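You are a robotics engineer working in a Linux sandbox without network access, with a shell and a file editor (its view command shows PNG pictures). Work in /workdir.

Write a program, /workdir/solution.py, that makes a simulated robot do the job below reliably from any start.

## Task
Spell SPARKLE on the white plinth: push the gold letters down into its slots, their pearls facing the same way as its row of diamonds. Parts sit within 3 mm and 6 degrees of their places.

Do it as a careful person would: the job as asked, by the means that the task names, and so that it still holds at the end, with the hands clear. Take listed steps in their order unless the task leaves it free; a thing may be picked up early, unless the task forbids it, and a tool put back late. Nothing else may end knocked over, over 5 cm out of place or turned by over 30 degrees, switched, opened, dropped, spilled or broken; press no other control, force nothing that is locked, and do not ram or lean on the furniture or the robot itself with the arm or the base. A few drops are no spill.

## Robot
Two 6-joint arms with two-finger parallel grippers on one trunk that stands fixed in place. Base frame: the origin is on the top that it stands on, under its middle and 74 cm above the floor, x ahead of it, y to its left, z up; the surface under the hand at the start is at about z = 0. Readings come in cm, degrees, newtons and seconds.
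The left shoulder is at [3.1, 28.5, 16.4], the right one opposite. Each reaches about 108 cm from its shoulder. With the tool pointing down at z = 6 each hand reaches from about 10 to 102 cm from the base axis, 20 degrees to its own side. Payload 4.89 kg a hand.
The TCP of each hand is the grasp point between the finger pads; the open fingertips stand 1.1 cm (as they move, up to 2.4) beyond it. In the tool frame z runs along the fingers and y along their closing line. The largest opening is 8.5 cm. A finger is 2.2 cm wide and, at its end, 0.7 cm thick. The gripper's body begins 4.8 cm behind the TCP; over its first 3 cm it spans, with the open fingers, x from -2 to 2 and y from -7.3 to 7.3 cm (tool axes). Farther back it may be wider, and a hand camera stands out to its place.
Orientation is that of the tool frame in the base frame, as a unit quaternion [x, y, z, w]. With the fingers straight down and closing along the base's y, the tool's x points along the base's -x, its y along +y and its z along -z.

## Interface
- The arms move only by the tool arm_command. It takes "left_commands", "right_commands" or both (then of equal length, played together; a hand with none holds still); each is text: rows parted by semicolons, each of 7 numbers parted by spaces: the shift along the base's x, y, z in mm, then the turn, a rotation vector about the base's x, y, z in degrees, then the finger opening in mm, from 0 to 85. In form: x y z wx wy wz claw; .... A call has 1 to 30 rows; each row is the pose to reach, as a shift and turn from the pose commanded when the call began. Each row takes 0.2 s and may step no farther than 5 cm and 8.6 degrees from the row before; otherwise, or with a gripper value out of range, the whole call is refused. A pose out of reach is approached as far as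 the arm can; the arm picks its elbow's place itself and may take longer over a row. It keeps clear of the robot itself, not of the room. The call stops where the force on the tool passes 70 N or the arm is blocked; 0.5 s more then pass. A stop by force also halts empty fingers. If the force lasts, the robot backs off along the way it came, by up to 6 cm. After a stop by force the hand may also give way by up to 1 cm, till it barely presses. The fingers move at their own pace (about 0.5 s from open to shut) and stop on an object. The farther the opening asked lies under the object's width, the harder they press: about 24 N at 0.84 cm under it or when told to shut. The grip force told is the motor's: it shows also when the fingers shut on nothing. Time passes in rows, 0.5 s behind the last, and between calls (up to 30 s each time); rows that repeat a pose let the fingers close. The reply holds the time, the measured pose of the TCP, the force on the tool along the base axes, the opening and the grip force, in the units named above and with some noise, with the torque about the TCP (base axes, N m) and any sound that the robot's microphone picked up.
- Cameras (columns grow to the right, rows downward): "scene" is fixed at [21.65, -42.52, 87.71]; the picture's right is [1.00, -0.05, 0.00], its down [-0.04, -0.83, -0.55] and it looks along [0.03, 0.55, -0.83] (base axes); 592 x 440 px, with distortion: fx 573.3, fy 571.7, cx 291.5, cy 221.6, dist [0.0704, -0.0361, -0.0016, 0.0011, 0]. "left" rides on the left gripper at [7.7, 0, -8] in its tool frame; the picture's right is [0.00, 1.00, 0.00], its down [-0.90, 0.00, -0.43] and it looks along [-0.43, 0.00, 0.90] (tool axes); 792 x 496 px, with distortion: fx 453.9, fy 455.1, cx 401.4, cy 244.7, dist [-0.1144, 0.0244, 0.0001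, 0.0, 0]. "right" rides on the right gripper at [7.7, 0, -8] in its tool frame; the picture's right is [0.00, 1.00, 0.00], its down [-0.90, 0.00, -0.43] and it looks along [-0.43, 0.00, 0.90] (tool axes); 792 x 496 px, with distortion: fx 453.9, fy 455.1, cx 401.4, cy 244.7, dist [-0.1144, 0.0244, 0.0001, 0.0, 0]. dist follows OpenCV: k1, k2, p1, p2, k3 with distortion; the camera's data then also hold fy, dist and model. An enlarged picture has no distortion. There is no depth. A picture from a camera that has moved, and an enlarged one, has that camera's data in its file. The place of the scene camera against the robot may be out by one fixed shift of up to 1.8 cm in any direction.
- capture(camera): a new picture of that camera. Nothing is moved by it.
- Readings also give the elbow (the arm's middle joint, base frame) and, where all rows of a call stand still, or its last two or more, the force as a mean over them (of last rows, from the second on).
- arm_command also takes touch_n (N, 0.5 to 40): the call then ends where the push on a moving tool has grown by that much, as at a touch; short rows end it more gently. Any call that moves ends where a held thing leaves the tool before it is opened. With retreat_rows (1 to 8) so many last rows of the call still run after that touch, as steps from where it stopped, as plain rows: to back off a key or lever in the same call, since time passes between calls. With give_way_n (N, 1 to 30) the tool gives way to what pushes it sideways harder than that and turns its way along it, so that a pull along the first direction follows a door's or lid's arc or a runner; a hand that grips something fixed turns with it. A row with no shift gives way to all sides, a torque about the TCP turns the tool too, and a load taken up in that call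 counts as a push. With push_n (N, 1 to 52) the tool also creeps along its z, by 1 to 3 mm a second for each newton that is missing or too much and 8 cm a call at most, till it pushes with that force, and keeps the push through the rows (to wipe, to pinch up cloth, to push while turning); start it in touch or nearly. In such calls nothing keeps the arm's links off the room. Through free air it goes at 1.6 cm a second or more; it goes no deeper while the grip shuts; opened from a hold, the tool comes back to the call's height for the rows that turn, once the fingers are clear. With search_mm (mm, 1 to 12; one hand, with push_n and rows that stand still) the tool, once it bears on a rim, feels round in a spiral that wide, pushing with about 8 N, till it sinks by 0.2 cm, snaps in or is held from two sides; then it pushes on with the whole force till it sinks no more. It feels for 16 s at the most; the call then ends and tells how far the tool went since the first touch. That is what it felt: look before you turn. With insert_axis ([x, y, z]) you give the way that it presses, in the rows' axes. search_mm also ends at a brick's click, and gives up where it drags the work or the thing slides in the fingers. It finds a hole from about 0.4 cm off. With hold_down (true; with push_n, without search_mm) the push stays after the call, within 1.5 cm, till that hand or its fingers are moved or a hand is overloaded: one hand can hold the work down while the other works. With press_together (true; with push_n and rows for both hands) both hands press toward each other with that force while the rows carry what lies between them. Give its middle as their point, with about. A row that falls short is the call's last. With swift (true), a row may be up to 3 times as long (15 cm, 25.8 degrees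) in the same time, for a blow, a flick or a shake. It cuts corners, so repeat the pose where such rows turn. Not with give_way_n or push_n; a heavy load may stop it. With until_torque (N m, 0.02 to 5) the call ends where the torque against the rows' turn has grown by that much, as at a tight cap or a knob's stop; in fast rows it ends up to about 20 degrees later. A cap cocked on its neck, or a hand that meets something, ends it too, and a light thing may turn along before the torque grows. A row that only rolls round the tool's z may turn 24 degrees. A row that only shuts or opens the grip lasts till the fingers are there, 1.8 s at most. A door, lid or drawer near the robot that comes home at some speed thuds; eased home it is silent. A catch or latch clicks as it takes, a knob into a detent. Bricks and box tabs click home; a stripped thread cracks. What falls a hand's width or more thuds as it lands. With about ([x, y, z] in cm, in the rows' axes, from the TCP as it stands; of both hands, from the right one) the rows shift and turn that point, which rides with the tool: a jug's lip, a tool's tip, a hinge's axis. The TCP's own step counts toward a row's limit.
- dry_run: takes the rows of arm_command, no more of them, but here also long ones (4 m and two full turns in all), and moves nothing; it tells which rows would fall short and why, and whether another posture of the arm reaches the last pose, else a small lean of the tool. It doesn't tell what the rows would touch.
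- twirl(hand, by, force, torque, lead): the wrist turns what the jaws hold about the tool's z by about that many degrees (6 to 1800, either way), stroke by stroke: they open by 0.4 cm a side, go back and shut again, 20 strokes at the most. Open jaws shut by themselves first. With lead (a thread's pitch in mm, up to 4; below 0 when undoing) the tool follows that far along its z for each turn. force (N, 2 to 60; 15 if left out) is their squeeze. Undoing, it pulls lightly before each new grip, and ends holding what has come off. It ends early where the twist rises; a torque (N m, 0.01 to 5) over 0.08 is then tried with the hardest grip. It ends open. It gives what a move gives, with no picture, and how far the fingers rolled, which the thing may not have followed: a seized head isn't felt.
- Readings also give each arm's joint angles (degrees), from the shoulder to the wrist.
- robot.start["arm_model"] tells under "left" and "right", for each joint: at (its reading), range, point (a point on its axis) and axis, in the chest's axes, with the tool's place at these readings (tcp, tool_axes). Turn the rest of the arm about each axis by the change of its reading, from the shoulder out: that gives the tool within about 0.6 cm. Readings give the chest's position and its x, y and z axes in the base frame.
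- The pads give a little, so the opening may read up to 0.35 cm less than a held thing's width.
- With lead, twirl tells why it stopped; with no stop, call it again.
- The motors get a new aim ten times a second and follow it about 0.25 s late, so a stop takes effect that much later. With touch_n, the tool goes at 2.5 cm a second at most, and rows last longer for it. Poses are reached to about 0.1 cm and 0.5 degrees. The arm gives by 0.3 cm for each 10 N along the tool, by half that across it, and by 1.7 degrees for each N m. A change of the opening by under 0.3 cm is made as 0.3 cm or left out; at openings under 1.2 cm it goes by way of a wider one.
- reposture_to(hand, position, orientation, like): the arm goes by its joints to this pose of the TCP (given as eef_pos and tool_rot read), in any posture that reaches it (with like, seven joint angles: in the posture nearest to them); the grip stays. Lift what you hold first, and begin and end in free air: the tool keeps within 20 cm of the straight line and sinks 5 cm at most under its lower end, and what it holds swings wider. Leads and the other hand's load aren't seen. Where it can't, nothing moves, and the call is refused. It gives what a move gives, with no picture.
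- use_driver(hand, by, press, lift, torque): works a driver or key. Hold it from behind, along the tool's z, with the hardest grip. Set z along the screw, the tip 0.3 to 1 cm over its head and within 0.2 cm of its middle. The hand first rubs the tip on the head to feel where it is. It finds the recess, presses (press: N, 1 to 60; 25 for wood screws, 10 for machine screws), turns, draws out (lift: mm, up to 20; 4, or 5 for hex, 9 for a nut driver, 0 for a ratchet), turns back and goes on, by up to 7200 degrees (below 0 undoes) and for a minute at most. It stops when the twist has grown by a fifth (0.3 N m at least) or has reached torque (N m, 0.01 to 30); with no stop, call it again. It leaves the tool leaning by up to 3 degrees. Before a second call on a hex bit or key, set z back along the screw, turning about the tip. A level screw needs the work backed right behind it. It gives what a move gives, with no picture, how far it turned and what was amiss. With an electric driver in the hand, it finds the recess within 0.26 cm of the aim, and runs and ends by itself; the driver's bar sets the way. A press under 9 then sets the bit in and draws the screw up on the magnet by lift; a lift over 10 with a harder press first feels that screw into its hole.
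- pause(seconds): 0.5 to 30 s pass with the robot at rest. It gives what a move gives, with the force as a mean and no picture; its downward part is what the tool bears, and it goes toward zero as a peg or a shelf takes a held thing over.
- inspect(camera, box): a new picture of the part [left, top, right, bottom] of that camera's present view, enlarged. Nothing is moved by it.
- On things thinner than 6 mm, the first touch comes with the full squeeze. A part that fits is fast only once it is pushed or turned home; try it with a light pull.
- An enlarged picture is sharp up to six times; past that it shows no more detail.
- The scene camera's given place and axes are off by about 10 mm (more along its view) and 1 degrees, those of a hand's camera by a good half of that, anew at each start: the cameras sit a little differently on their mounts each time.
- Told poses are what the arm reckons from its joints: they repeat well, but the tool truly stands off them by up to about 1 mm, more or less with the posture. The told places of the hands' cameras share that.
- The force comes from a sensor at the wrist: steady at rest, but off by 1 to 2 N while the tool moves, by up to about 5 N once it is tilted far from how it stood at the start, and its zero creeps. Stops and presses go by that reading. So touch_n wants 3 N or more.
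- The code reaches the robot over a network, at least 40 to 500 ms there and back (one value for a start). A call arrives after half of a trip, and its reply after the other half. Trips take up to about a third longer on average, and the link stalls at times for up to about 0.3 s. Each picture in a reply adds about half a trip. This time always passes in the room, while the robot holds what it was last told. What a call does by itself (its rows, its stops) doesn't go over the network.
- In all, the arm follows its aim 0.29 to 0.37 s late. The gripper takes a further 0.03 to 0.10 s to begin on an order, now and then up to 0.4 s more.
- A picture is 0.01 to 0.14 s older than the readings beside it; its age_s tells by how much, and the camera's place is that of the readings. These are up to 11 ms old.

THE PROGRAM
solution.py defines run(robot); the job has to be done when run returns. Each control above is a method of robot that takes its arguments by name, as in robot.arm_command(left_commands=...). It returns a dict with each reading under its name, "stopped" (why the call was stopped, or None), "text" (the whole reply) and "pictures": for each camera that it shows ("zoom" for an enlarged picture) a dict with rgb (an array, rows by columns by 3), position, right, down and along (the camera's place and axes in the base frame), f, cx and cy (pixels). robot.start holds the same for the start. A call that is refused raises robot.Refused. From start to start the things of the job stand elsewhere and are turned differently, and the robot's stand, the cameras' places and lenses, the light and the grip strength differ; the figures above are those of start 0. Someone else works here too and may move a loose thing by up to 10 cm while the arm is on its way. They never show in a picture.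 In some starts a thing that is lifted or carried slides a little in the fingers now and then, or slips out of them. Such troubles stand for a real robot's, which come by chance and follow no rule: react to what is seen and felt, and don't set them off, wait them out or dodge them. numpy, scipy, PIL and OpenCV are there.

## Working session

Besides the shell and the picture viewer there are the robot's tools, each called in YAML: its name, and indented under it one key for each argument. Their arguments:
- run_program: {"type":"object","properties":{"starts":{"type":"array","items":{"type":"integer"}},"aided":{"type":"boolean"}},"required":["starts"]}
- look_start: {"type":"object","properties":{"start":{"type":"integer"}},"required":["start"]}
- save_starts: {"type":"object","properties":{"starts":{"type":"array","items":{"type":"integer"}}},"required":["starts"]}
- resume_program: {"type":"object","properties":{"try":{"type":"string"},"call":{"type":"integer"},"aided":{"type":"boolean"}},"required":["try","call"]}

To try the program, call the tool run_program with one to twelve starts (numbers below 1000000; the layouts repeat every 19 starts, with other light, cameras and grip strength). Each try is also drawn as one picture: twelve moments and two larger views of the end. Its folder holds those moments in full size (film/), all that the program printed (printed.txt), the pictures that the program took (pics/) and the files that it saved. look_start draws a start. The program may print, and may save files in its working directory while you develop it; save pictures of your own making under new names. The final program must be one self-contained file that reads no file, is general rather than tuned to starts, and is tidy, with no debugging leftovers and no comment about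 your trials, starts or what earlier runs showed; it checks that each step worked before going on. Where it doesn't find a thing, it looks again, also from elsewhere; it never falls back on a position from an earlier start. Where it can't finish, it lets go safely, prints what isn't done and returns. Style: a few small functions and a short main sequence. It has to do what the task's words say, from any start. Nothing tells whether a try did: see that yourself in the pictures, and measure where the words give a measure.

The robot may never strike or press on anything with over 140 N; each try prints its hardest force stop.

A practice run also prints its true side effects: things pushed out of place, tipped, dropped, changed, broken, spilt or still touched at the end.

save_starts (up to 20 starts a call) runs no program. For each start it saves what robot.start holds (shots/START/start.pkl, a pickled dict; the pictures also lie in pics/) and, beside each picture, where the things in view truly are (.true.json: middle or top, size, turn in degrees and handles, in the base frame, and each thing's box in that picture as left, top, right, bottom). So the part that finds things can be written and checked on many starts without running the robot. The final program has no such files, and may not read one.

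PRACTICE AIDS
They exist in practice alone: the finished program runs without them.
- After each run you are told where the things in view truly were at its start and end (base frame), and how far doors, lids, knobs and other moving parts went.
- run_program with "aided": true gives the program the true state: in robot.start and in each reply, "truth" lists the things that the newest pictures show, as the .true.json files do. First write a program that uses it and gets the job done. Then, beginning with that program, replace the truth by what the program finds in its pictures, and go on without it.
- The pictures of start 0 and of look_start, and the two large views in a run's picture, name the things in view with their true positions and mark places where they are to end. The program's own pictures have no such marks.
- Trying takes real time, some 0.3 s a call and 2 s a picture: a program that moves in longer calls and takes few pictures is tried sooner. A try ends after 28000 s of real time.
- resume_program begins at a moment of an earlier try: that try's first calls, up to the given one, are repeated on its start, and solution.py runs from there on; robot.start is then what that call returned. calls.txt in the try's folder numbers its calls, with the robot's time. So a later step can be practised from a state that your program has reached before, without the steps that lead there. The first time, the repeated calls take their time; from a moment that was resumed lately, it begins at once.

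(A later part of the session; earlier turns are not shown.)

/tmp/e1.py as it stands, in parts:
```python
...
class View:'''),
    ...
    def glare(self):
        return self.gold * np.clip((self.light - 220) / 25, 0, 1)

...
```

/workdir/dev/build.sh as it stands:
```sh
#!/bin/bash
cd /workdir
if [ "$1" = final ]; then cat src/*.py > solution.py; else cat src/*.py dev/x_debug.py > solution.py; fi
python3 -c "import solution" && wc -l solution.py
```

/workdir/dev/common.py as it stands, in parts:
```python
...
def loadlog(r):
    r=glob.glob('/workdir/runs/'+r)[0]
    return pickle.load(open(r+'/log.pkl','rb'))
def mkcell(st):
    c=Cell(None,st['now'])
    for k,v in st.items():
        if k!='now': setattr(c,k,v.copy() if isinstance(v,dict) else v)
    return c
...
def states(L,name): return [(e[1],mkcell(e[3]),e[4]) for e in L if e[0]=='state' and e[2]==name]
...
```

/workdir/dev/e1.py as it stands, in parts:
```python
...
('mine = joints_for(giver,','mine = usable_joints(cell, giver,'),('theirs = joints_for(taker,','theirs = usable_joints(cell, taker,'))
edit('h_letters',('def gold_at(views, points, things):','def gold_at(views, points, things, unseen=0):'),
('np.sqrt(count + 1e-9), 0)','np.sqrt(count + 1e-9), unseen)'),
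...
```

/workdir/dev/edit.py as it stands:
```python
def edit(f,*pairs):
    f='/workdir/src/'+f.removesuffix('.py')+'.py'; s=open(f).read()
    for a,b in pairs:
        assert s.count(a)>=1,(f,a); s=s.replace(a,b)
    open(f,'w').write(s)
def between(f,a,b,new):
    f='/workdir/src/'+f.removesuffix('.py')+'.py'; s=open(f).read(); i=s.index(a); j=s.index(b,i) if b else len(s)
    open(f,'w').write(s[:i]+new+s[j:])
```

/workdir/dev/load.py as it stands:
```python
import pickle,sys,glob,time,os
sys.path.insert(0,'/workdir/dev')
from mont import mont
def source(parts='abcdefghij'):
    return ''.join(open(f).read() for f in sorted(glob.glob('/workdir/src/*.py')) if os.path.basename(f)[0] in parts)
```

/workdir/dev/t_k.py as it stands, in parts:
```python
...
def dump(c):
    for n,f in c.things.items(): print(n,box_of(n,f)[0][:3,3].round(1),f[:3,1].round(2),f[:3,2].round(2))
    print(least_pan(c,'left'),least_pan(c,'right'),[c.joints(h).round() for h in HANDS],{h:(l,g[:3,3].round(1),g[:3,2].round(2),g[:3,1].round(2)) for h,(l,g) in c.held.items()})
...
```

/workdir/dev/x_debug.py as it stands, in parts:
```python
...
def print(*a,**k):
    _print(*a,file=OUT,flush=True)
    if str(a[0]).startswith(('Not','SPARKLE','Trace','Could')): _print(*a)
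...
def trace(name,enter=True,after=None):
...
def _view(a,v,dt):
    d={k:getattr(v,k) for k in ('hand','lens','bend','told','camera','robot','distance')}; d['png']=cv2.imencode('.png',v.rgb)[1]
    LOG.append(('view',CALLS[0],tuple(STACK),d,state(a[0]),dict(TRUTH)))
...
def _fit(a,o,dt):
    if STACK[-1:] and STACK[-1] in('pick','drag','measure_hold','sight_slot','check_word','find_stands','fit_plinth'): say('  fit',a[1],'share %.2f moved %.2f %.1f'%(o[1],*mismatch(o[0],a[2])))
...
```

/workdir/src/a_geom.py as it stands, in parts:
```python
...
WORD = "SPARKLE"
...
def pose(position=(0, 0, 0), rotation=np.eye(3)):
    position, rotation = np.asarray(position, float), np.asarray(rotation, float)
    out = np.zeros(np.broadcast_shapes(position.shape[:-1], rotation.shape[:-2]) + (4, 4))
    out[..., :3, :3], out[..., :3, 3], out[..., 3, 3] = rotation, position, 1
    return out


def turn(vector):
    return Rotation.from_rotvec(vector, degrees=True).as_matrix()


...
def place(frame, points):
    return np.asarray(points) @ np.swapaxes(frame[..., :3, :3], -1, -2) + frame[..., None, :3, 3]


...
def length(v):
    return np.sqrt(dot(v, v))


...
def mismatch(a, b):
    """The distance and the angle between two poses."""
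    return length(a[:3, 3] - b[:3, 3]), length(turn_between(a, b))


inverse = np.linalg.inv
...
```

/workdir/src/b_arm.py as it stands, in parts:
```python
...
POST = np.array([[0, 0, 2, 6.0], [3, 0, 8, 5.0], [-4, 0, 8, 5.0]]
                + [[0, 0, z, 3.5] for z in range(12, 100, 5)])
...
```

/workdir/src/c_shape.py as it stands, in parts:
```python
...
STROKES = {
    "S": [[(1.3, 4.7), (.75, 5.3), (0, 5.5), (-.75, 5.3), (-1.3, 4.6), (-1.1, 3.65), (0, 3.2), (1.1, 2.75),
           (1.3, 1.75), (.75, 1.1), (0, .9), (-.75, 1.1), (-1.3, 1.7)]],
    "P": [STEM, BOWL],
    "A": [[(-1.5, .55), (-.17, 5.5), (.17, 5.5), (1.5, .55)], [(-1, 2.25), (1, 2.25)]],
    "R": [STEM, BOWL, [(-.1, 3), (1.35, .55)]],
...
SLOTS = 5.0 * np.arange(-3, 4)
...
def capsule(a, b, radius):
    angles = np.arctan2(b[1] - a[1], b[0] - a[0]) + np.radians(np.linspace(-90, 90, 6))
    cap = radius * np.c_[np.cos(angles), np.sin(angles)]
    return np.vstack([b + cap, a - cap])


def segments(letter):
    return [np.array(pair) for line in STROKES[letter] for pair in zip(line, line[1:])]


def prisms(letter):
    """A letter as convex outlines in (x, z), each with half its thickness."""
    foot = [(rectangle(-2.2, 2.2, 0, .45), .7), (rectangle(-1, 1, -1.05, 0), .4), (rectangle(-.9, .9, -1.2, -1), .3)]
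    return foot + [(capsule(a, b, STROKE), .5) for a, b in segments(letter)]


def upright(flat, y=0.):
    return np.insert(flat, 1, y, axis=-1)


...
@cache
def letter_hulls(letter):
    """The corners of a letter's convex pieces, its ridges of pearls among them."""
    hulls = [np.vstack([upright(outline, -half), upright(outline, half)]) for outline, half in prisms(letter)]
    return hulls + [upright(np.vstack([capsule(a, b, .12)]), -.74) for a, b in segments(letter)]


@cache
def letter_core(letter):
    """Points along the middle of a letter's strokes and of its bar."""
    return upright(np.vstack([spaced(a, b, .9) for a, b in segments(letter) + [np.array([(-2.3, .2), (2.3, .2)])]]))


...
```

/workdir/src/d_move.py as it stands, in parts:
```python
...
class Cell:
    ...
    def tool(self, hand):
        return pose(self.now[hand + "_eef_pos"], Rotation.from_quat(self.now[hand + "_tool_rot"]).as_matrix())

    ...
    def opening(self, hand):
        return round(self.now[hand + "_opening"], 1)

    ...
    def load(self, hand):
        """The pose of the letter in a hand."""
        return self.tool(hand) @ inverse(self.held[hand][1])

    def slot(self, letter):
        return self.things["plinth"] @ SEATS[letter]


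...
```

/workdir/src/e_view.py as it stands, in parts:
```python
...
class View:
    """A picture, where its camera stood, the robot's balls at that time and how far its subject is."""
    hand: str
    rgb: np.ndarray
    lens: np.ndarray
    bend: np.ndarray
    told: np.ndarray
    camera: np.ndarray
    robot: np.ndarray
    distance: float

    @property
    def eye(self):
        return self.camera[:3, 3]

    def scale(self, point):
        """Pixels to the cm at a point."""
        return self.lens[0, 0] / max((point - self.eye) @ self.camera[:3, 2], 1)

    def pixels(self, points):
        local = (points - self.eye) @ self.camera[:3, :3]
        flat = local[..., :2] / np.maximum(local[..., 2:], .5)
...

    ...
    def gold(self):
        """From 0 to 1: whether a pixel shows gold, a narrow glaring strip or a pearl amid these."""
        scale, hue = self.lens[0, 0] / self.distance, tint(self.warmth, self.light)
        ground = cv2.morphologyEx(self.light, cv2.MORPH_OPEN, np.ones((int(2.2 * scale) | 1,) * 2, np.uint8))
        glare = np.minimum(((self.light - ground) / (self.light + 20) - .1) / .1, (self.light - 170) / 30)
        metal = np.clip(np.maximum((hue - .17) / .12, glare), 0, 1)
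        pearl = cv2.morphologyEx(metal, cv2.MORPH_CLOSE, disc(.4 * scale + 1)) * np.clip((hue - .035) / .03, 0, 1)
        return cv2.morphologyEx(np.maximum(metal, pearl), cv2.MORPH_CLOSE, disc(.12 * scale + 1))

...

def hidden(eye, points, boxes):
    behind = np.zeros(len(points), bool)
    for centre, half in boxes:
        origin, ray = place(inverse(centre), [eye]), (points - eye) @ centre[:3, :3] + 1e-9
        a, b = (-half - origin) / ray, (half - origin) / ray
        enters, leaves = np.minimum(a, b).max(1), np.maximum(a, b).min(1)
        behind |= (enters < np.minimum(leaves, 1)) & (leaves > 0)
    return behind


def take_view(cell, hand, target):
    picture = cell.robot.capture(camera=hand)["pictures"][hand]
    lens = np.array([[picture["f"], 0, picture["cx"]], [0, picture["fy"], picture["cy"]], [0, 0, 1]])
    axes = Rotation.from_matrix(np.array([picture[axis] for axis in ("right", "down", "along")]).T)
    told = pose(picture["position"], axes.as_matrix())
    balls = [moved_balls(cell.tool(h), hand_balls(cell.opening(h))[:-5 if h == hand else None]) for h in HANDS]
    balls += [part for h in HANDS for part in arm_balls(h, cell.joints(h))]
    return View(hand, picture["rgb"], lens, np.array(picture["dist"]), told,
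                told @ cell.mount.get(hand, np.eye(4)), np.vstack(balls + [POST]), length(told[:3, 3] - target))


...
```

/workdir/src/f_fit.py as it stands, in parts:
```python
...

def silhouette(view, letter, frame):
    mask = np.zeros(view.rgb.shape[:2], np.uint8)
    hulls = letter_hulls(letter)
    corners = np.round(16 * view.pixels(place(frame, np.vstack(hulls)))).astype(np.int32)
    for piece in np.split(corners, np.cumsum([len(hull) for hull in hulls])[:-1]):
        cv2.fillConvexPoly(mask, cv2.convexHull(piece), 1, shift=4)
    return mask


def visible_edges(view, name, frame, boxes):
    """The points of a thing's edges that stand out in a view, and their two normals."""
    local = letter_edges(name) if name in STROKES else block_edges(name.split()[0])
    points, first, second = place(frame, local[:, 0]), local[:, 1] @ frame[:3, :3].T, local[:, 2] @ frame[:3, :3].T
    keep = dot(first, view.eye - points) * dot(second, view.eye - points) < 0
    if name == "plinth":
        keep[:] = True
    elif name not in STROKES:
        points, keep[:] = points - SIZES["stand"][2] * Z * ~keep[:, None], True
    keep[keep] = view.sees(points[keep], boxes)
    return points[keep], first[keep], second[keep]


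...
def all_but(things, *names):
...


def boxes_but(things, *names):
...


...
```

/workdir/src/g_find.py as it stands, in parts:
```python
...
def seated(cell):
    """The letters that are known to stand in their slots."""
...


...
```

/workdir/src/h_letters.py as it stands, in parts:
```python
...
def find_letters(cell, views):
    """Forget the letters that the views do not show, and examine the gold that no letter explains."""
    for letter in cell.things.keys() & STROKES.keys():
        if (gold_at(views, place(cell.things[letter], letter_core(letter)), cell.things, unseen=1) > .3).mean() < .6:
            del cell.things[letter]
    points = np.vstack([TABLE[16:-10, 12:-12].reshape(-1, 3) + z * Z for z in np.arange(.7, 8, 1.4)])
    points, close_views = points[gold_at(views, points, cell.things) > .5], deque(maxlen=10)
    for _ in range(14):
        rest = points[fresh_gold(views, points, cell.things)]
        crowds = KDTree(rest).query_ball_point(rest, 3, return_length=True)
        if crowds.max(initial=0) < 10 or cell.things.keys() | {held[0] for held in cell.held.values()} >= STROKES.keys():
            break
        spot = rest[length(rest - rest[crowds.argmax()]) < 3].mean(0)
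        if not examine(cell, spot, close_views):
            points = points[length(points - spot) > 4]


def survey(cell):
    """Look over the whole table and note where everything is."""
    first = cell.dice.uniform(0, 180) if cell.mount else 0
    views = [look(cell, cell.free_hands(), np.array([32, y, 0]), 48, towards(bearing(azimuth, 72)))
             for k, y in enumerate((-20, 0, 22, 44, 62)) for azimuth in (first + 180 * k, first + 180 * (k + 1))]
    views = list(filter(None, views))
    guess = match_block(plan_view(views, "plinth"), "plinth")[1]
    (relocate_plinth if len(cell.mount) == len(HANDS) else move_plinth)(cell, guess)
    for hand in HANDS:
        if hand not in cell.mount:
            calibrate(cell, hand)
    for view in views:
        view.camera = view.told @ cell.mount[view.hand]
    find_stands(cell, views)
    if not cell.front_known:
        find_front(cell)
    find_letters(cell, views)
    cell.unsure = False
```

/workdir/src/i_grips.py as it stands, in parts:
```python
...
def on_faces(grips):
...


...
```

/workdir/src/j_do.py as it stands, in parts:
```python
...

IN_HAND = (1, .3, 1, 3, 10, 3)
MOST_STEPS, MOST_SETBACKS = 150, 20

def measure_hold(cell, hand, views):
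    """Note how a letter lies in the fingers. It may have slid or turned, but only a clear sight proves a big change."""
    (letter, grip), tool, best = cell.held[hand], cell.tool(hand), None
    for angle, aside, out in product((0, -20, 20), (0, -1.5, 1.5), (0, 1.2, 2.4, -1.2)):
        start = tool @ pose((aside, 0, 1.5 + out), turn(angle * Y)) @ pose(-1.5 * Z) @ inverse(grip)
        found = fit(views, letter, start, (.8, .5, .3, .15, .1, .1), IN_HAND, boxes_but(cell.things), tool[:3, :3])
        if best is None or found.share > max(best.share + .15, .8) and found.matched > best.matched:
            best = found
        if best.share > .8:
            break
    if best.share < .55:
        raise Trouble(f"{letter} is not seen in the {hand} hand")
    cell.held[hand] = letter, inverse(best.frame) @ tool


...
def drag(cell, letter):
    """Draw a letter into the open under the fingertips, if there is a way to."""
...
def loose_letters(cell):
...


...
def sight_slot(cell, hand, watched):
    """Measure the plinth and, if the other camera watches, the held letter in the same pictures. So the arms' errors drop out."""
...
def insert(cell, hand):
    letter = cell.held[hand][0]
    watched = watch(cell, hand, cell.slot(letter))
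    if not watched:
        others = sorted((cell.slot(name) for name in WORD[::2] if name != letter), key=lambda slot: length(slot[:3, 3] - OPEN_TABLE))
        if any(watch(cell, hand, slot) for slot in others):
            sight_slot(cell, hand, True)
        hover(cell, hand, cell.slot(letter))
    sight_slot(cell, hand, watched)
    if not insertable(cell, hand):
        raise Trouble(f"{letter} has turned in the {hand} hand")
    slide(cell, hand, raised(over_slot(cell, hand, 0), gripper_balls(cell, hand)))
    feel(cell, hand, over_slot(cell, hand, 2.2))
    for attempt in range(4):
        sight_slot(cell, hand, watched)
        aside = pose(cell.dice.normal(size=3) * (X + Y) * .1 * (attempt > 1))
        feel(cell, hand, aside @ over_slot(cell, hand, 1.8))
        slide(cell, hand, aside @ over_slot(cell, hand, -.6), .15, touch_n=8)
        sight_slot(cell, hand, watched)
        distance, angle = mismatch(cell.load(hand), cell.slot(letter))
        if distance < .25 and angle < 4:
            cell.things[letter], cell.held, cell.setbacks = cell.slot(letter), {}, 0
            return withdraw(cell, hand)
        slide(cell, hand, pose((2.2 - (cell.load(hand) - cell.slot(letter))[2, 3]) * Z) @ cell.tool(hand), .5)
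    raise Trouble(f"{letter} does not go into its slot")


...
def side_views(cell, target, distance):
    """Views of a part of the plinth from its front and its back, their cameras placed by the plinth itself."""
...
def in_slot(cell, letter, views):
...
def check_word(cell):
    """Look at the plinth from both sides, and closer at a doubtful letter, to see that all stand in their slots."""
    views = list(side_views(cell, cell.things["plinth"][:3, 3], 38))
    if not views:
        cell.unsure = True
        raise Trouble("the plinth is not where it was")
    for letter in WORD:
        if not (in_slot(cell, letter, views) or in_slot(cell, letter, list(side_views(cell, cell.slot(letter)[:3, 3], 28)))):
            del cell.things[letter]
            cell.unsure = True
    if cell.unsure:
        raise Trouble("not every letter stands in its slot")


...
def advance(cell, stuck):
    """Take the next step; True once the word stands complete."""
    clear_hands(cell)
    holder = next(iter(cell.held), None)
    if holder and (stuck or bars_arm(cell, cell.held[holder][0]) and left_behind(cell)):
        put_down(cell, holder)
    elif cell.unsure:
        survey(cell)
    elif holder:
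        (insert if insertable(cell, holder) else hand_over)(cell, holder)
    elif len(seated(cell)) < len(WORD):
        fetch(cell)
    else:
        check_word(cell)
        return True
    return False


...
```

View /workdir/v/m.png

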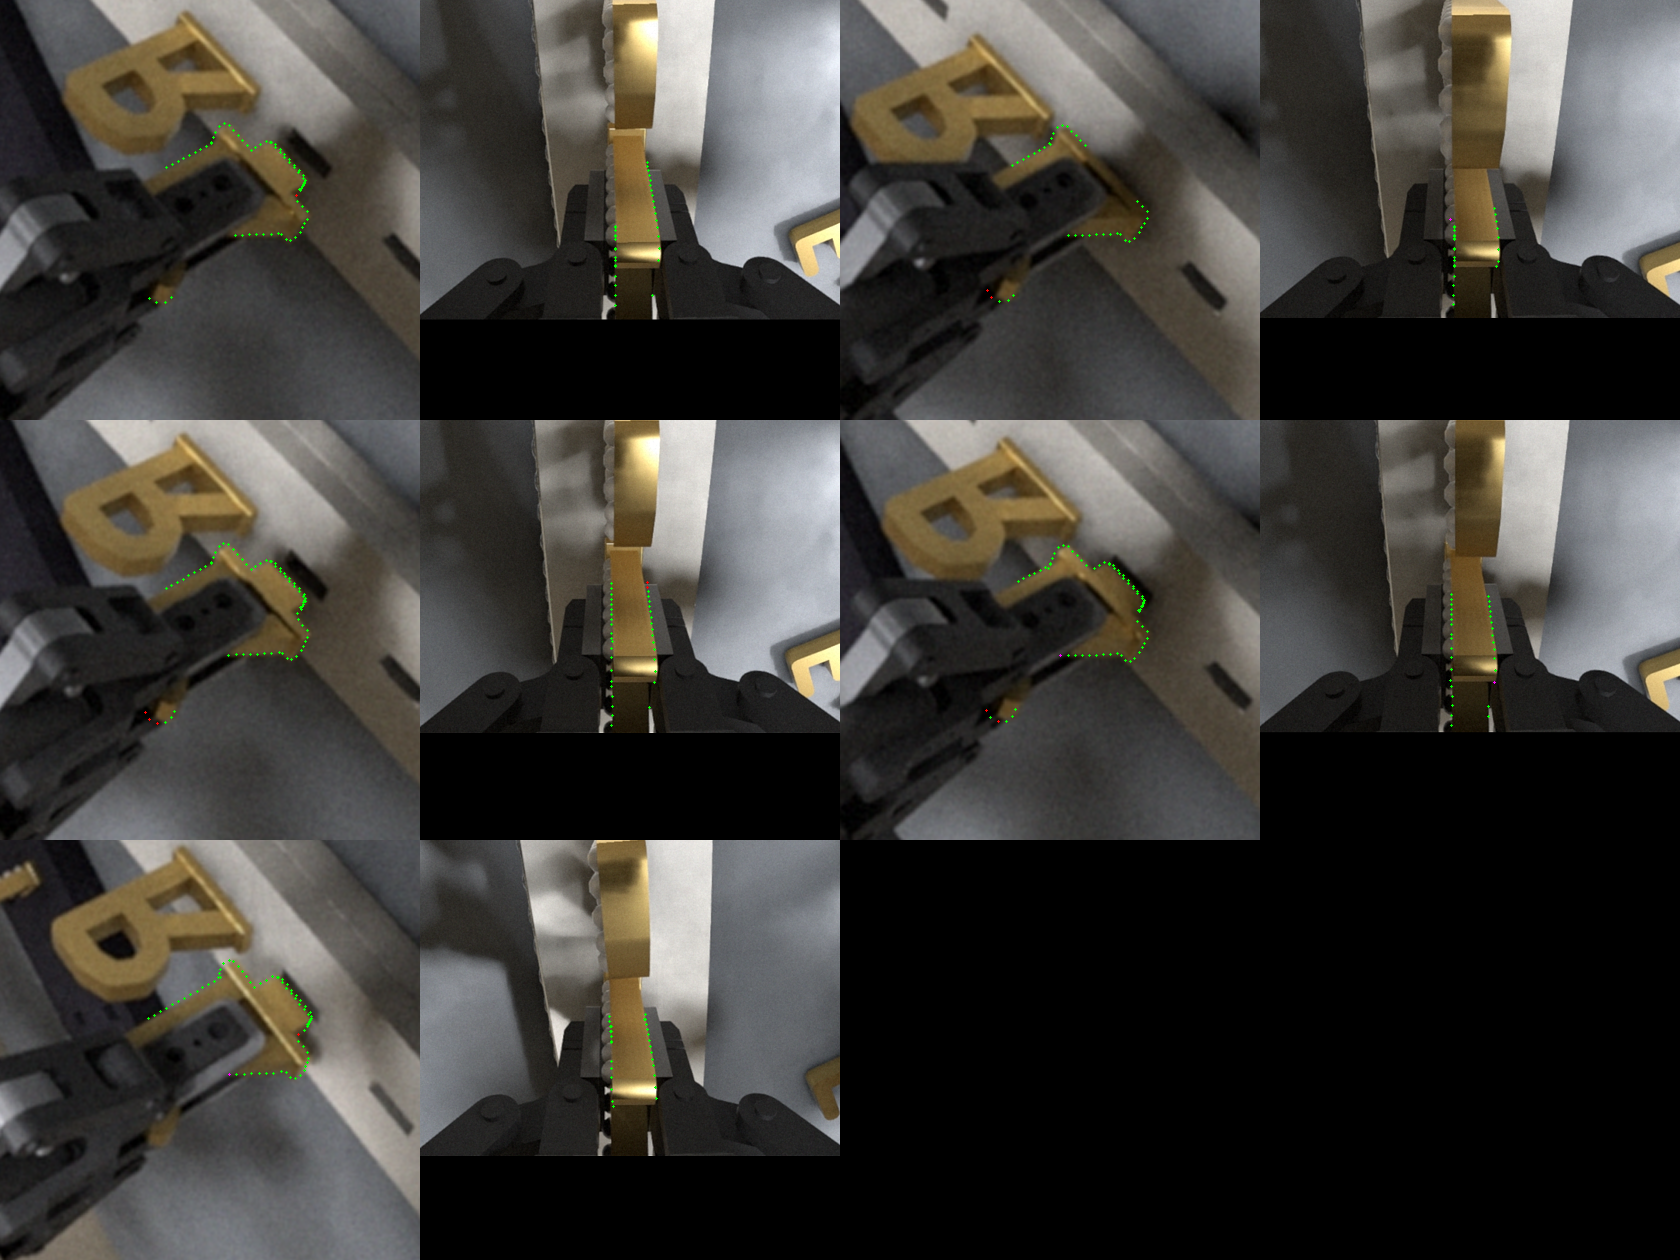

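```bash
cd /workdir/dev; cat > t_tilt.py <<'EOF'
exec(open('/workdir/dev/common.py').read())
import re
rows=[]
for r in sorted(glob.glob('/workdir/runs/02[0-3]_*')):
    try: T=open(r+'/trace.txt').read()
    except: continue
    last=''
    for line in T.split('\n'):
        if re.search(r'> (insert|hand_over|pick)',line): last=line.split('>')[1].split(); n=0
        m=re.search(r'held (\w) at \[(.*?)\] yaw (\S+) tilt (\S+)(?: \| true \[(.*?)\] (\S+) (\S+))? grip P\(\[(.*?)\] r\[(.*?)\]\) open (\S+)',line)
        if m and last[0]=='insert':
            g=pose(eval(m[8]),turn(eval(m[9]))); n+=1
            ax=g[:3,1]*np.sign(g[1,1])
            rows.append((r[-12:],line.split()[0],last[1],m[1],n,float(m[10]),np.degrees(ax[2]),np.degrees(ax[0]),g[1,3],float(m[4]),float(m[7]) if m[7] else np.nan,(float(m[3])-float(m[6])+180)%360-180 if m[6] else np.nan))
A=np.array([x[4:] for x in rows]); print(len(A))
for n in (1,2,3):
    B=A[A[:,0]==n]; print(n,len(B),'|tilt| pct',np.percentile(abs(B[:,2]),[50,90,97,100]).round(1),'|yaw|',np.percentile(abs(B[:,3]),[50,90,97,100]).round(1),'yawerr',np.nanpercentile(abs(B[:,7]),[50,90,97,100]).round(1))
print('openings',np.unique(A[:,1],return_counts=True))
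for x in rows:
    if (abs(x[6])>1.8 or abs(x[7])>2.2 or x[5]!=1.2) and x[4]<4: print(*[round(v,2) if isinstance(v,float) else v for v in x])
EOF
python3 t_tilt.py
```

```text
584
1 186 |tilt| pct [0.2 0.5 0.7 2.7] |yaw| [0.3 0.9 1.5 5.8] yawerr [0.3 1.  1.5 1.7]
2 183 |tilt| pct [0.3 0.6 0.9 1.7] |yaw| [0.3 0.9 1.5 5.1] yawerr [0.3 0.9 1.5 2.5]
3 183 |tilt| pct [0.2 0.9 1.4 3.3] |yaw| [0.3 1.  1.8 4.8] yawerr [0.4 1.2 1.7 2.3]
openings (array([1.2]), array([584]))
021_start115 212 left L 1 1.2 -2.69 -0.48 -0.16 3.0 1.0 -0.4
022_start200 162 left A 2 1.2 0.52 -2.23 -0.09 0.0 1.0 -2.5
023_start301 186 right A 1 1.2 0.34 -2.3 -0.09 1.0 nan nan
023_start305 246 right K 1 1.2 -0.48 4.66 -0.31 3.0 nan nan
023_start305 250 right K 2 1.2 -0.91 5.06 -0.36 1.0 nan nan
023_start305 254 right K 3 1.2 -1.02 4.79 -0.36 0.0 nan nan
023_start305 282 right K 1 1.2 -0.19 5.82 -0.35 1.0 nan nan
023_start305 286 right K 2 1.2 -1.65 3.57 -0.34 1.0 nan nan
023_start305 290 right K 3 1.2 -3.33 0.23 -0.24 2.0 nan nan
023_start305 465 right A 3 1.2 -0.61 2.61 -0.08 1.0 nan nan
```

```bash
cd /workdir; cp -r src old/src7; cat > /tmp/e2.py <<'EOF'
import sys; sys.path.insert(0,'/workdir/dev')
from edit import *
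between('c_shape','@cache\ndef letter_hulls','@cache\ndef letter_core','''@cache
def hulls_of(name):
    """The corners of the convex pieces of the plinth or of a letter, its ridges of pearls among them."""
    if name == "plinth":
        return [np.array([*product((x - 3.2, x + 3.2), (-3.7, 3.7), (-2.8, .1))]) for x in SLOTS]
    hulls = [np.vstack([upright(outline, -half), upright(outline, half)]) for outline, half in prisms(name)]
    return hulls + [upright(np.vstack([capsule(a, b, .12)]), -.74) for a, b in segments(name)]


''')
edit('c_shape',("upright(np.vstack([capsule(a, b, .12)]), -.74)","upright(capsule(a, b, .12), -.74)"))
between('f_fit','def silhouette','def visible_edges','')
edit('e_view',('''def hidden(eye''','''def silhouette(view, name, frame):
    mask, hulls = np.zeros(view.rgb.shape[:2], np.uint8), hulls_of(name)
    corners = np.round(16 * view.pixels(place(frame, np.vstack(hulls)))).astype(np.int32)
    for piece in np.split(corners, np.cumsum([len(hull) for hull in hulls])[:-1]):
        cv2.fillConvexPoly(mask, cv2.convexHull(piece), 1, shift=4)
    return mask


def hidden(eye'''),
('''the robot's balls at that time and how far its subject is."""''','''the robot's balls at that time, how far its subject is and the plinth's pose."""'''),
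("    distance: float\n","    distance: float\n    plinth: np.ndarray | None\n"),
('''a narrow glaring strip or a pearl amid these."""''','''a narrow glaring strip or a pearl amid these.

        Before the white plinth, glare is no proof either way."""'''),
('''        metal = np.clip(''','''        if self.plinth is not None:
            glare[(silhouette(self, "plinth", self.plinth) > 0) & (glare > .5)] = .5
        metal = np.clip('''),
('''    return View(hand, picture["rgb"], lens, np.array(picture["dist"]), told,
                told @ cell.mount.get(hand, np.eye(4)), np.vstack(balls + [POST]), length(told[:3, 3] - target))''',
'''    return View(hand, picture["rgb"], lens, np.array(picture["dist"]), told, told @ cell.mount.get(hand, np.eye(4)),
                np.vstack(balls + [POST]), length(told[:3, 3] - target), cell.things.get("plinth"))'''))
edit('h_letters',("        view.camera = view.told @ cell.mount[view.hand]\n","        view.camera, view.plinth = view.told @ cell.mount[view.hand], cell.things[\"plinth\"]\n"),
('"""Forget the letters that','"""Forget the loose letters that'),
("    for letter in cell.things.keys() & STROKES.keys():\n        if (gold_at","    for letter in cell.things.keys() & STROKES.keys() - set(seated(cell)):\n        if (gold_at"))
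edit('j_do',("IN_HAND = (1, .3, 1, 3, 10, 3)\n","IN_HAND, FLAT_IN_HAND = (1, .3, 1, 3, 10, 3), (1, .3, 1, 1e-4, 10, 1e-4)\n"),
('''    (letter, grip), tool, best = cell.held[hand], cell.tool(hand), None
''','''    (letter, grip), tool, spread, best = cell.held[hand], cell.tool(hand), IN_HAND, None
    if on_faces(grip) and cell.opening(hand) < 1.3:
        righting = turn(np.degrees(np.cross(grip[:3, 1], np.sign(grip[1, 1]) * Y)))
        grip, spread = pose(grip[:3, 3], righting @ grip[:3, :3]), FLAT_IN_HAND
'''),
("(.8, .5, .3, .15, .1, .1), IN_HAND,","(.8, .5, .3, .15, .1, .1), spread,"),
("    for attempt in range(4):\n","    for way in (0 * Y, 0 * Y, Y, -Y, X, -X):\n"),
("aside = pose(cell.dice.normal(size=3) * (X + Y) * .1 * (attempt > 1))","aside = pose(cell.slot(letter)[:3, :3] @ way * .2)"),
("if distance < .25 and angle < 4:","if distance < .5 and angle < 4:"),
('''        if not (in_slot(cell, letter, views) or in_slot(cell, letter, list(side_views(cell, cell.slot(letter)[:3, 3], 28)))):
            del cell.things[letter]
            cell.unsure = True
''','''        cell.things[letter] = cell.slot(letter)
    for letter in WORD:
        if not (in_slot(cell, letter, views) or in_slot(cell, letter, list(side_views(cell, cell.slot(letter)[:3, 3], 28)))):
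            del cell.things[letter]
            cell.unsure = True
'''),
("    elif len(seated(cell)) < len(WORD):\n","    elif loose_letters(cell):\n"))
EOF
python3 /tmp/e2.py; python3 --version; sed -i "s/'camera','robot','distance')}/'camera','robot','distance','plinth')}/" dev/x_debug.py
cat >> dev/common.py <<'EOF'
def mkview(d,st=None):
    d=dict(d); rgb=cv2.imdecode(d.pop('png'),1)
    if 'plinth' in View.__dataclass_fields__: d.setdefault('plinth',st['things'].get('plinth') if st else None)
    else: d.pop('plinth',0)
    return View(rgb=rgb,**d)
def views_of(L,calls): return [(mkview(e[3],e[4]),mkcell(e[4]),e[5]) for e in L if e[0]=='view' and e[1] in calls]
EOF
sed -n '/^def check_word/,/^def clear_hands/p;/^def fetch/,/^def look_at_face/p' src/j_do.py
```

```text
Python 3.13.15
def fetch(cell):
    """Pick up the first letter that is easy to get, or else the least hard one. Those that will bar the arm go last."""
    plans, left = {}, left_behind(cell)
    ready = [letter for letter in loose_letters(cell) if letter in left or not (left and bars_arm(cell, letter))]
    delay = {letter: 10 * bars_arm(cell, letter) for letter in ready}
    for letter in sorted(delay, key=delay.get):
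        cost, *plan = plan_pick(cell, letter)
        plans[letter] = cost + delay[letter] - min(delay.values()), *plan
        if plans[letter][0] < EASY:
            break
    letter = min(plans, key=lambda letter: plans[letter][0], default=None)
    if letter and plans[letter][0] < np.inf:
        return pick(cell, letter, *plans[letter][1:])
    cell.unsure = True
    if letter:
        drag(cell, cell.dice.choice(list(plans)))
    raise Trouble("no letter lay within the fingers' reach")


def look_at_face(cell, hand, frame, height, slant):
def check_word(cell):
    """Look at the plinth from both sides, and closer at a doubtful letter, to see that all stand in their slots."""
    views = list(side_views(cell, cell.things["plinth"][:3, 3], 38))
    if not views:
        cell.unsure = True
        raise Trouble("the plinth is not where it was")
    for letter in WORD:
        cell.things[letter] = cell.slot(letter)
    for letter in WORD:
        if not (in_slot(cell, letter, views) or in_slot(cell, letter, list(side_views(cell, cell.slot(letter)[:3, 3], 28)))):
            del cell.things[letter]
            cell.unsure = True
    if cell.unsure:
        raise Trouble("not every letter stands in its slot")


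def clear_hands(cell):
```

```bash
cd /workdir; cat > /tmp/e3.py <<'EOF'
import sys; sys.path.insert(0,'/workdir/dev')
from edit import *
edit('j_do',('''        cell.things[letter] = cell.slot(letter)
    for letter in WORD:
        if not (in_slot(cell, letter, views) or in_slot(cell, letter, list(side_views(cell, cell.slot(letter)[:3, 3], 28)))):
            del cell.things[letter]
            cell.unsure = True
''','''        if in_slot(cell, letter, views) or in_slot(cell, letter, list(side_views(cell, cell.slot(letter)[:3, 3], 28))):
            cell.things[letter] = cell.slot(letter)
        else:
            cell.things, cell.unsure = all_but(cell.things, letter), True
'''),
('''plans[letter][0], default=None)
    if letter and plans''','''plans[letter][0])
    if plans'''),
('''    if letter:
        drag(cell, cell.dice''','''    drag(cell, cell.dice'''))
edit('e_view',("    plinth: np.ndarray | None\n","    plinth: np.ndarray\n"),
("how far its subject is and the plinth's pose.","its subject's distance and the plinth's pose if known."))
EOF
python3 /tmp/e3.py; cd dev; cat > t_reg2.py <<'EOF'
import sys,glob,load
src=sys.argv[1]
load.source=lambda parts='':''.join(open(f).read() for f in sorted(glob.glob(src+'/*.py')))
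exec(open('/workdir/dev/common.py').read())
out=[]; _fit=fit; SH=[]
def fit(views,name,*a,**k):
    f=_fit(views,name,*a,**k)
    if name in STROKES: SH.append(f.share)
    return f
for r in sys.argv[3:]:
    L=loadlog(r); last=None; n=0
    ev=[e for e in L if e[0]=='state' and e[2] in('insert','sight_slot')]
    for e in ev:
        if e[2]=='insert': n=0; continue
        c,cell,hand=e[1],mkcell(e[3]),e[4][0]; n+=1
        vs=[mkview(x[3],x[4]) for x in L if x[0]=='view' and x[1] in (c+1,c+2) and x[2][-1]=='sight_slot']
        if len(vs)<2 or n>3: continue
        it=iter(vs); take_view=lambda *a:next(it); SH.clear(); l=cell.held[hand][0]
        try: sight_slot(cell,hand,True)
        except Trouble as t: print(r,c,t); continue
        rel=inverse(cell.slot(l))@cell.load(hand)
        out.append((r,c,l,hand,n,max(SH),len(SH),rel[:3,3],(cell.held[hand][1]@[0,0,0,1])[:3],place(inverse(cell.held[hand][1]),[-1.2*Z])[0]))
    for c,cell,a in states(L,'check_word')[:1]:
        vs=[mkview(x[3],x[4]) for x in L if x[0]=='view' and x[1]>c and x[2][-1]=='check_word'][:2]
        it=iter(vs); look=lambda *a:next(it); vs=list(side_views(cell,Z,38))
        for l in WORD:
            SH.clear(); s=cell.slot(l); f=fit(vs,l,s,(.3,.15,.1),IN_HAND,boxes_but(cell.things,l),s[:3,:3]); out.append((r,c,l,'check',len(vs),f.share,1,np.array(mismatch(f.frame,s)),0,0))
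pickle.dump(out,open(sys.argv[2],'wb'))
EOF
R="023_start300 023_start301 023_start302 023_start303 023_start304 023_start305 023_start306 023_start307 022_start195 022_start196 022_start198 022_start200 022_start206 021_start115 021_start113"
timeout 570 python3 t_reg2.py /workdir/old/src7 /tmp/o.pkl $R & timeout 570 python3 t_reg2.py /workdir/src /tmp/n.pkl $R; wait
cat > t_cmp.py <<'EOF'
import pickle,numpy as np
for f in sys.argv[1:] if (sys:=__import__('sys')) else 0:
    O=pickle.load(open(f,'rb')); print(f)
    C=[o for o in O if o[3]=='check']; I=[o for o in O if o[3]!='check']; P=lambda v:np.percentile(v,[0,3,10,50,90,97,100]).round(2)
    print(' check share',P([o[5] for o in C]),'dist',P([o[7][0] for o in C]),'ang',P([o[7][1] for o in C]))
    print(' hold share',P([o[5] for o in I]),'restarts',sum(o[6]>1 for o in I),len(I))
    S=[o for o in I if o[4]==3 and o[7][2]<.7]
    for k in range(3): print(' seated','xyz'[k],P([o[7][k] for o in S]))
    d=[np.abs(b[9]-a[9]) for a,b in zip(I,I[1:]) if b[4]==2 and a[4]==1]
    print(' tip change y',P(np.array(d)[:,1]))
    print([ (o[1],o[7].round(2).tolist(),o[9].round(2).tolist()) for o in I if '305' in o[0] and o[2]=='K'][:6])
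EOF
python3 t_cmp.py /tmp/o.pkl /tmp/n.pkl
```

```text
021_start115 244 L is not seen in the left hand
021_start115 249 L is not seen in the left hand
021_start115 244 L is not seen in the left hand
021_start115 249 L is not seen in the left hand
/tmp/o.pkl
 check share [0.83 0.87 0.89 0.94 0.96 0.97 0.97] dist [0.   0.01 0.02 0.03 0.06 0.07 0.09] ang [0.01 0.09 0.17 0.4  0.99 1.47 1.65]
 hold share [0.75 0.82 0.86 0.92 0.95 0.96 0.96] restarts 7 323
 seated x [-0.07 -0.05 -0.03  0.01  0.04  0.05  0.08]
 seated y [-0.18 -0.09 -0.05  0.    0.04  0.1   0.16]
 seated z [-0.27 -0.08 -0.01  0.05  0.1   0.14  0.21]
 tip change y [0.   0.   0.   0.02 0.05 0.09 0.13]
[(208, [-0.05, 0.05, 8.71], [0.01, 0.19, 4.73]), (212, [-0.02, 0.01, 2.26], [0.01, 0.27, 4.68]), (216, [0.02, 0.15, 0.21], [-0.0, 0.39, 4.61]), (244, [0.01, -0.14, 8.34], [-0.15, 0.36, 4.75]), (248, [-0.01, 0.05, 2.29], [-0.15, 0.44, 4.66]), (252, [0.02, -0.05, 1.39], [-0.15, 0.45, 4.61])]
/tmp/n.pkl
 check share [0.83 0.87 0.89 0.94 0.96 0.97 0.97] dist [0.   0.01 0.02 0.04 0.06 0.07 0.09] ang [0.02 0.11 0.18 0.38 1.01 1.45 1.65]
 hold share [0.75 0.82 0.86 0.92 0.95 0.96 0.97] restarts 9 323
 seated x [-0.06 -0.05 -0.04  0.01  0.05  0.06  0.09]
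 seated y [-0.09 -0.05 -0.04  0.    0.04  0.05  0.06]
 seated z [-0.23 -0.07 -0.01  0.05  0.09  0.1   0.13]
 tip change y [0.   0.   0.   0.02 0.04 0.05 0.08]
[(208, [-0.07, -0.0, 8.67], [0.04, 0.14, 4.77]), (212, [-0.06, -0.07, 2.2], [0.07, 0.17, 4.74]), (216, [-0.03, 0.01, 0.1], [0.05, 0.21, 4.72]), (244, [-0.04, -0.32, 8.32], [-0.09, 0.17, 4.79]), (248, [-0.1, -0.16, 2.19], [-0.06, 0.2, 4.76]), (252, [-0.07, -0.27, 1.27], [-0.05, 0.21, 4.74])]
```

```bash
cd /workdir/dev; cat > t_sv.py <<'EOF'
import sys,glob,load
src=sys.argv[1]
load.source=lambda parts='':''.join(open(f).read() for f in sorted(glob.glob(src+'/*.py')))
exec(open('/workdir/dev/common.py').read())
for r in sys.argv[2:]:
    try: L=loadlog(r)
    except Exception: continue
    for c,cell,a in states(L,'find_stands')[1:]:
        V=[e for e in L if e[0]=='view' and e[2]==('survey',) and c-32<e[1]<=c][-10:]
        vs=[mkview(e[3],e[4]) for e in V]
        if len(cell.things)<5: continue
        for v in vs: v.camera=v.told@cell.mount[v.hand]; v.plinth=cell.things['plinth']
        before=set(cell.things); spots=[]
        examine=lambda cell,spot,views:spots.append(spot.round().tolist())
        cell.things.pop('T',None)  # keeps the search going
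        find_letters(cell,vs)
        P=cell.things['plinth']
        print(r,c,'seated',len(seated(cell)),'forgot',before-set(cell.things)-{'T'},'spots',len(spots),'at plinth',[s for s in spots if (abs(place(inverse(P),[s])[0,:2])<[20,6]).all()],flush=True)
EOF
R="023_start303 023_start301 023_start305 023_start300 022_start201 022_start206 $(cd ../runs; ls -d 021_* 020_*)"
timeout 500 python3 t_sv.py /workdir/old/src7 $R > /tmp/a.txt 2>&1 & timeout 500 python3 t_sv.py /workdir/src $R > /tmp/b.txt 2>&1; wait; cat /tmp/a.txt; echo; cat /tmp/b.txt
```

```text
023_start303 194 seated 3 forgot set() spots 5 at plinth [[26.0, 24.0, 5.0], [21.0, 25.0, 4.0], [27.0, 18.0, 5.0]]
023_start303 297 seated 5 forgot set() spots 4 at plinth [[27.0, 17.0, 4.0], [29.0, 2.0, 3.0]]
023_start303 373 seated 4 forgot {'L', 'E'} spots 10 at plinth [[21.0, 24.0, 6.0], [26.0, 9.0, 6.0], [26.0, 2.0, 4.0], [22.0, 17.0, 5.0], [27.0, 17.0, 4.0], [28.0, 12.0, 4.0], [27.0, 25.0, 7.0]]
023_start303 511 seated 5 forgot set() spots 5 at plinth [[27.0, 2.0, 5.0], [26.0, 8.0, 5.0], [26.0, 34.0, 4.0], [26.0, 22.0, 8.0]]
023_start303 600 seated 5 forgot set() spots 4 at plinth [[26.0, 9.0, 6.0], [26.0, 2.0, 5.0], [27.0, 18.0, 5.0]]
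023_start301 154 seated 1 forgot set() spots 2 at plinth []
023_start305 343 seated 3 forgot set() spots 4 at plinth [[15.0, 4.0, 4.0]]
023_start300 237 seated 4 forgot set() spots 5 at plinth [[31.0, 24.0, 4.0], [25.0, 29.0, 7.0]]
022_start201 249 seated 2 forgot set() spots 2 at plinth []
022_start206 116 seated 0 forgot set() spots 4 at plinth []
020_start52 317 seated 6 forgot set() spots 5 at plinth [[37.0, 33.0, 3.0], [14.0, 9.0, 4.0]]
020_start52 358 seated 6 forgot set() spots 1 at plinth []
020_start64 140 seated 1 forgot set() spots 5 at plinth [[36.0, 32.0, 4.0], [33.0, 28.0, 4.0]]
020_start64 333 seated 6 forgot set() spots 4 at plinth [[36.0, 32.0, 4.0], [25.0, 2.0, 4.0]]
020_start64 373 seated 6 forgot set() spots 6 at plinth [[31.0, 17.0, 4.0], [36.0, 31.0, 4.0], [24.0, 8.0, 7.0], [30.0, 30.0, 3.0]]
020_start66 118 seated 0 forgot set() spots 2 at plinth []
020_start66 312 seated 5 forgot set() spots 5 at plinth [[35.0, 24.0, 3.0], [28.0, 22.0, 4.0]]
020_start72 237 seated 4 forgot set() spots 3 at plinth [[25.0, 25.0, 4.0]]
020_start72 312 seated 5 forgot set() spots 5 at plinth [[25.0, 25.0, 5.0], [19.0, 26.0, 4.0], [15.0, 26.0, 4.0]]
021_start111 237 seated 4 forgot set() spots 2 at plinth []
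021_start115 240 seated 4 forgot set() spots 2 at plinth []
021_start115 282 seated 4 forgot set() spots 5 at plinth [[17.0, 11.0, 4.0], [34.0, 15.0, 4.0], [21.0, 7.0, 6.0]]
021_start118 276 seated 5 forgot set() spots 8 at plinth [[39.0, 18.0, 5.0], [48.0, 21.0, 4.0], [29.0, 14.0, 5.0], [43.0, 19.0, 4.0], [34.0, 16.0, 3.0]]

023_start303 194 seated 3 forgot set() spots 2 at plinth []
023_start303 297 seated 5 forgot set() spots 2 at plinth []
023_start303 373 seated 6 forgot set() spots 3 at plinth []
023_start303 511 seated 5 forgot set() spots 3 at plinth [[26.0, 2.0, 5.0], [25.0, 9.0, 5.0]]
023_start303 600 seated 5 forgot set() spots 3 at plinth [[26.0, 2.0, 5.0], [26.0, 9.0, 6.0]]
023_start301 154 seated 1 forgot set() spots 2 at plinth []
023_start305 343 seated 3 forgot set() spots 3 at plinth []
023_start300 237 seated 4 forgot set() spots 3 at plinth []
022_start201 249 seated 2 forgot set() spots 2 at plinth []
022_start206 116 seated 0 forgot set() spots 4 at plinth []
020_start52 317 seated 6 forgot set() spots 3 at plinth []
020_start52 358 seated 6 forgot set() spots 1 at plinth []
020_start64 140 seated 1 forgot set() spots 3 at plinth []
020_start64 333 seated 6 forgot set() spots 2 at plinth []
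020_start64 373 seated 6 forgot set() spots 2 at plinth []
020_start66 118 seated 0 forgot set() spots 2 at plinth []
020_start66 312 seated 5 forgot set() spots 3 at plinth []
020_start72 237 seated 4 forgot set() spots 2 at plinth []
020_start72 312 seated 5 forgot set() spots 2 at plinth []
021_start111 237 seated 4 forgot set() spots 2 at plinth []
021_start115 240 seated 4 forgot set() spots 2 at plinth []
021_start115 282 seated 4 forgot set() spots 2 at plinth []
021_start118 276 seated 5 forgot set() spots 3 at plinth []
```

```bash
cd /workdir; dev/build.sh
```

```text
1808 solution.py
```

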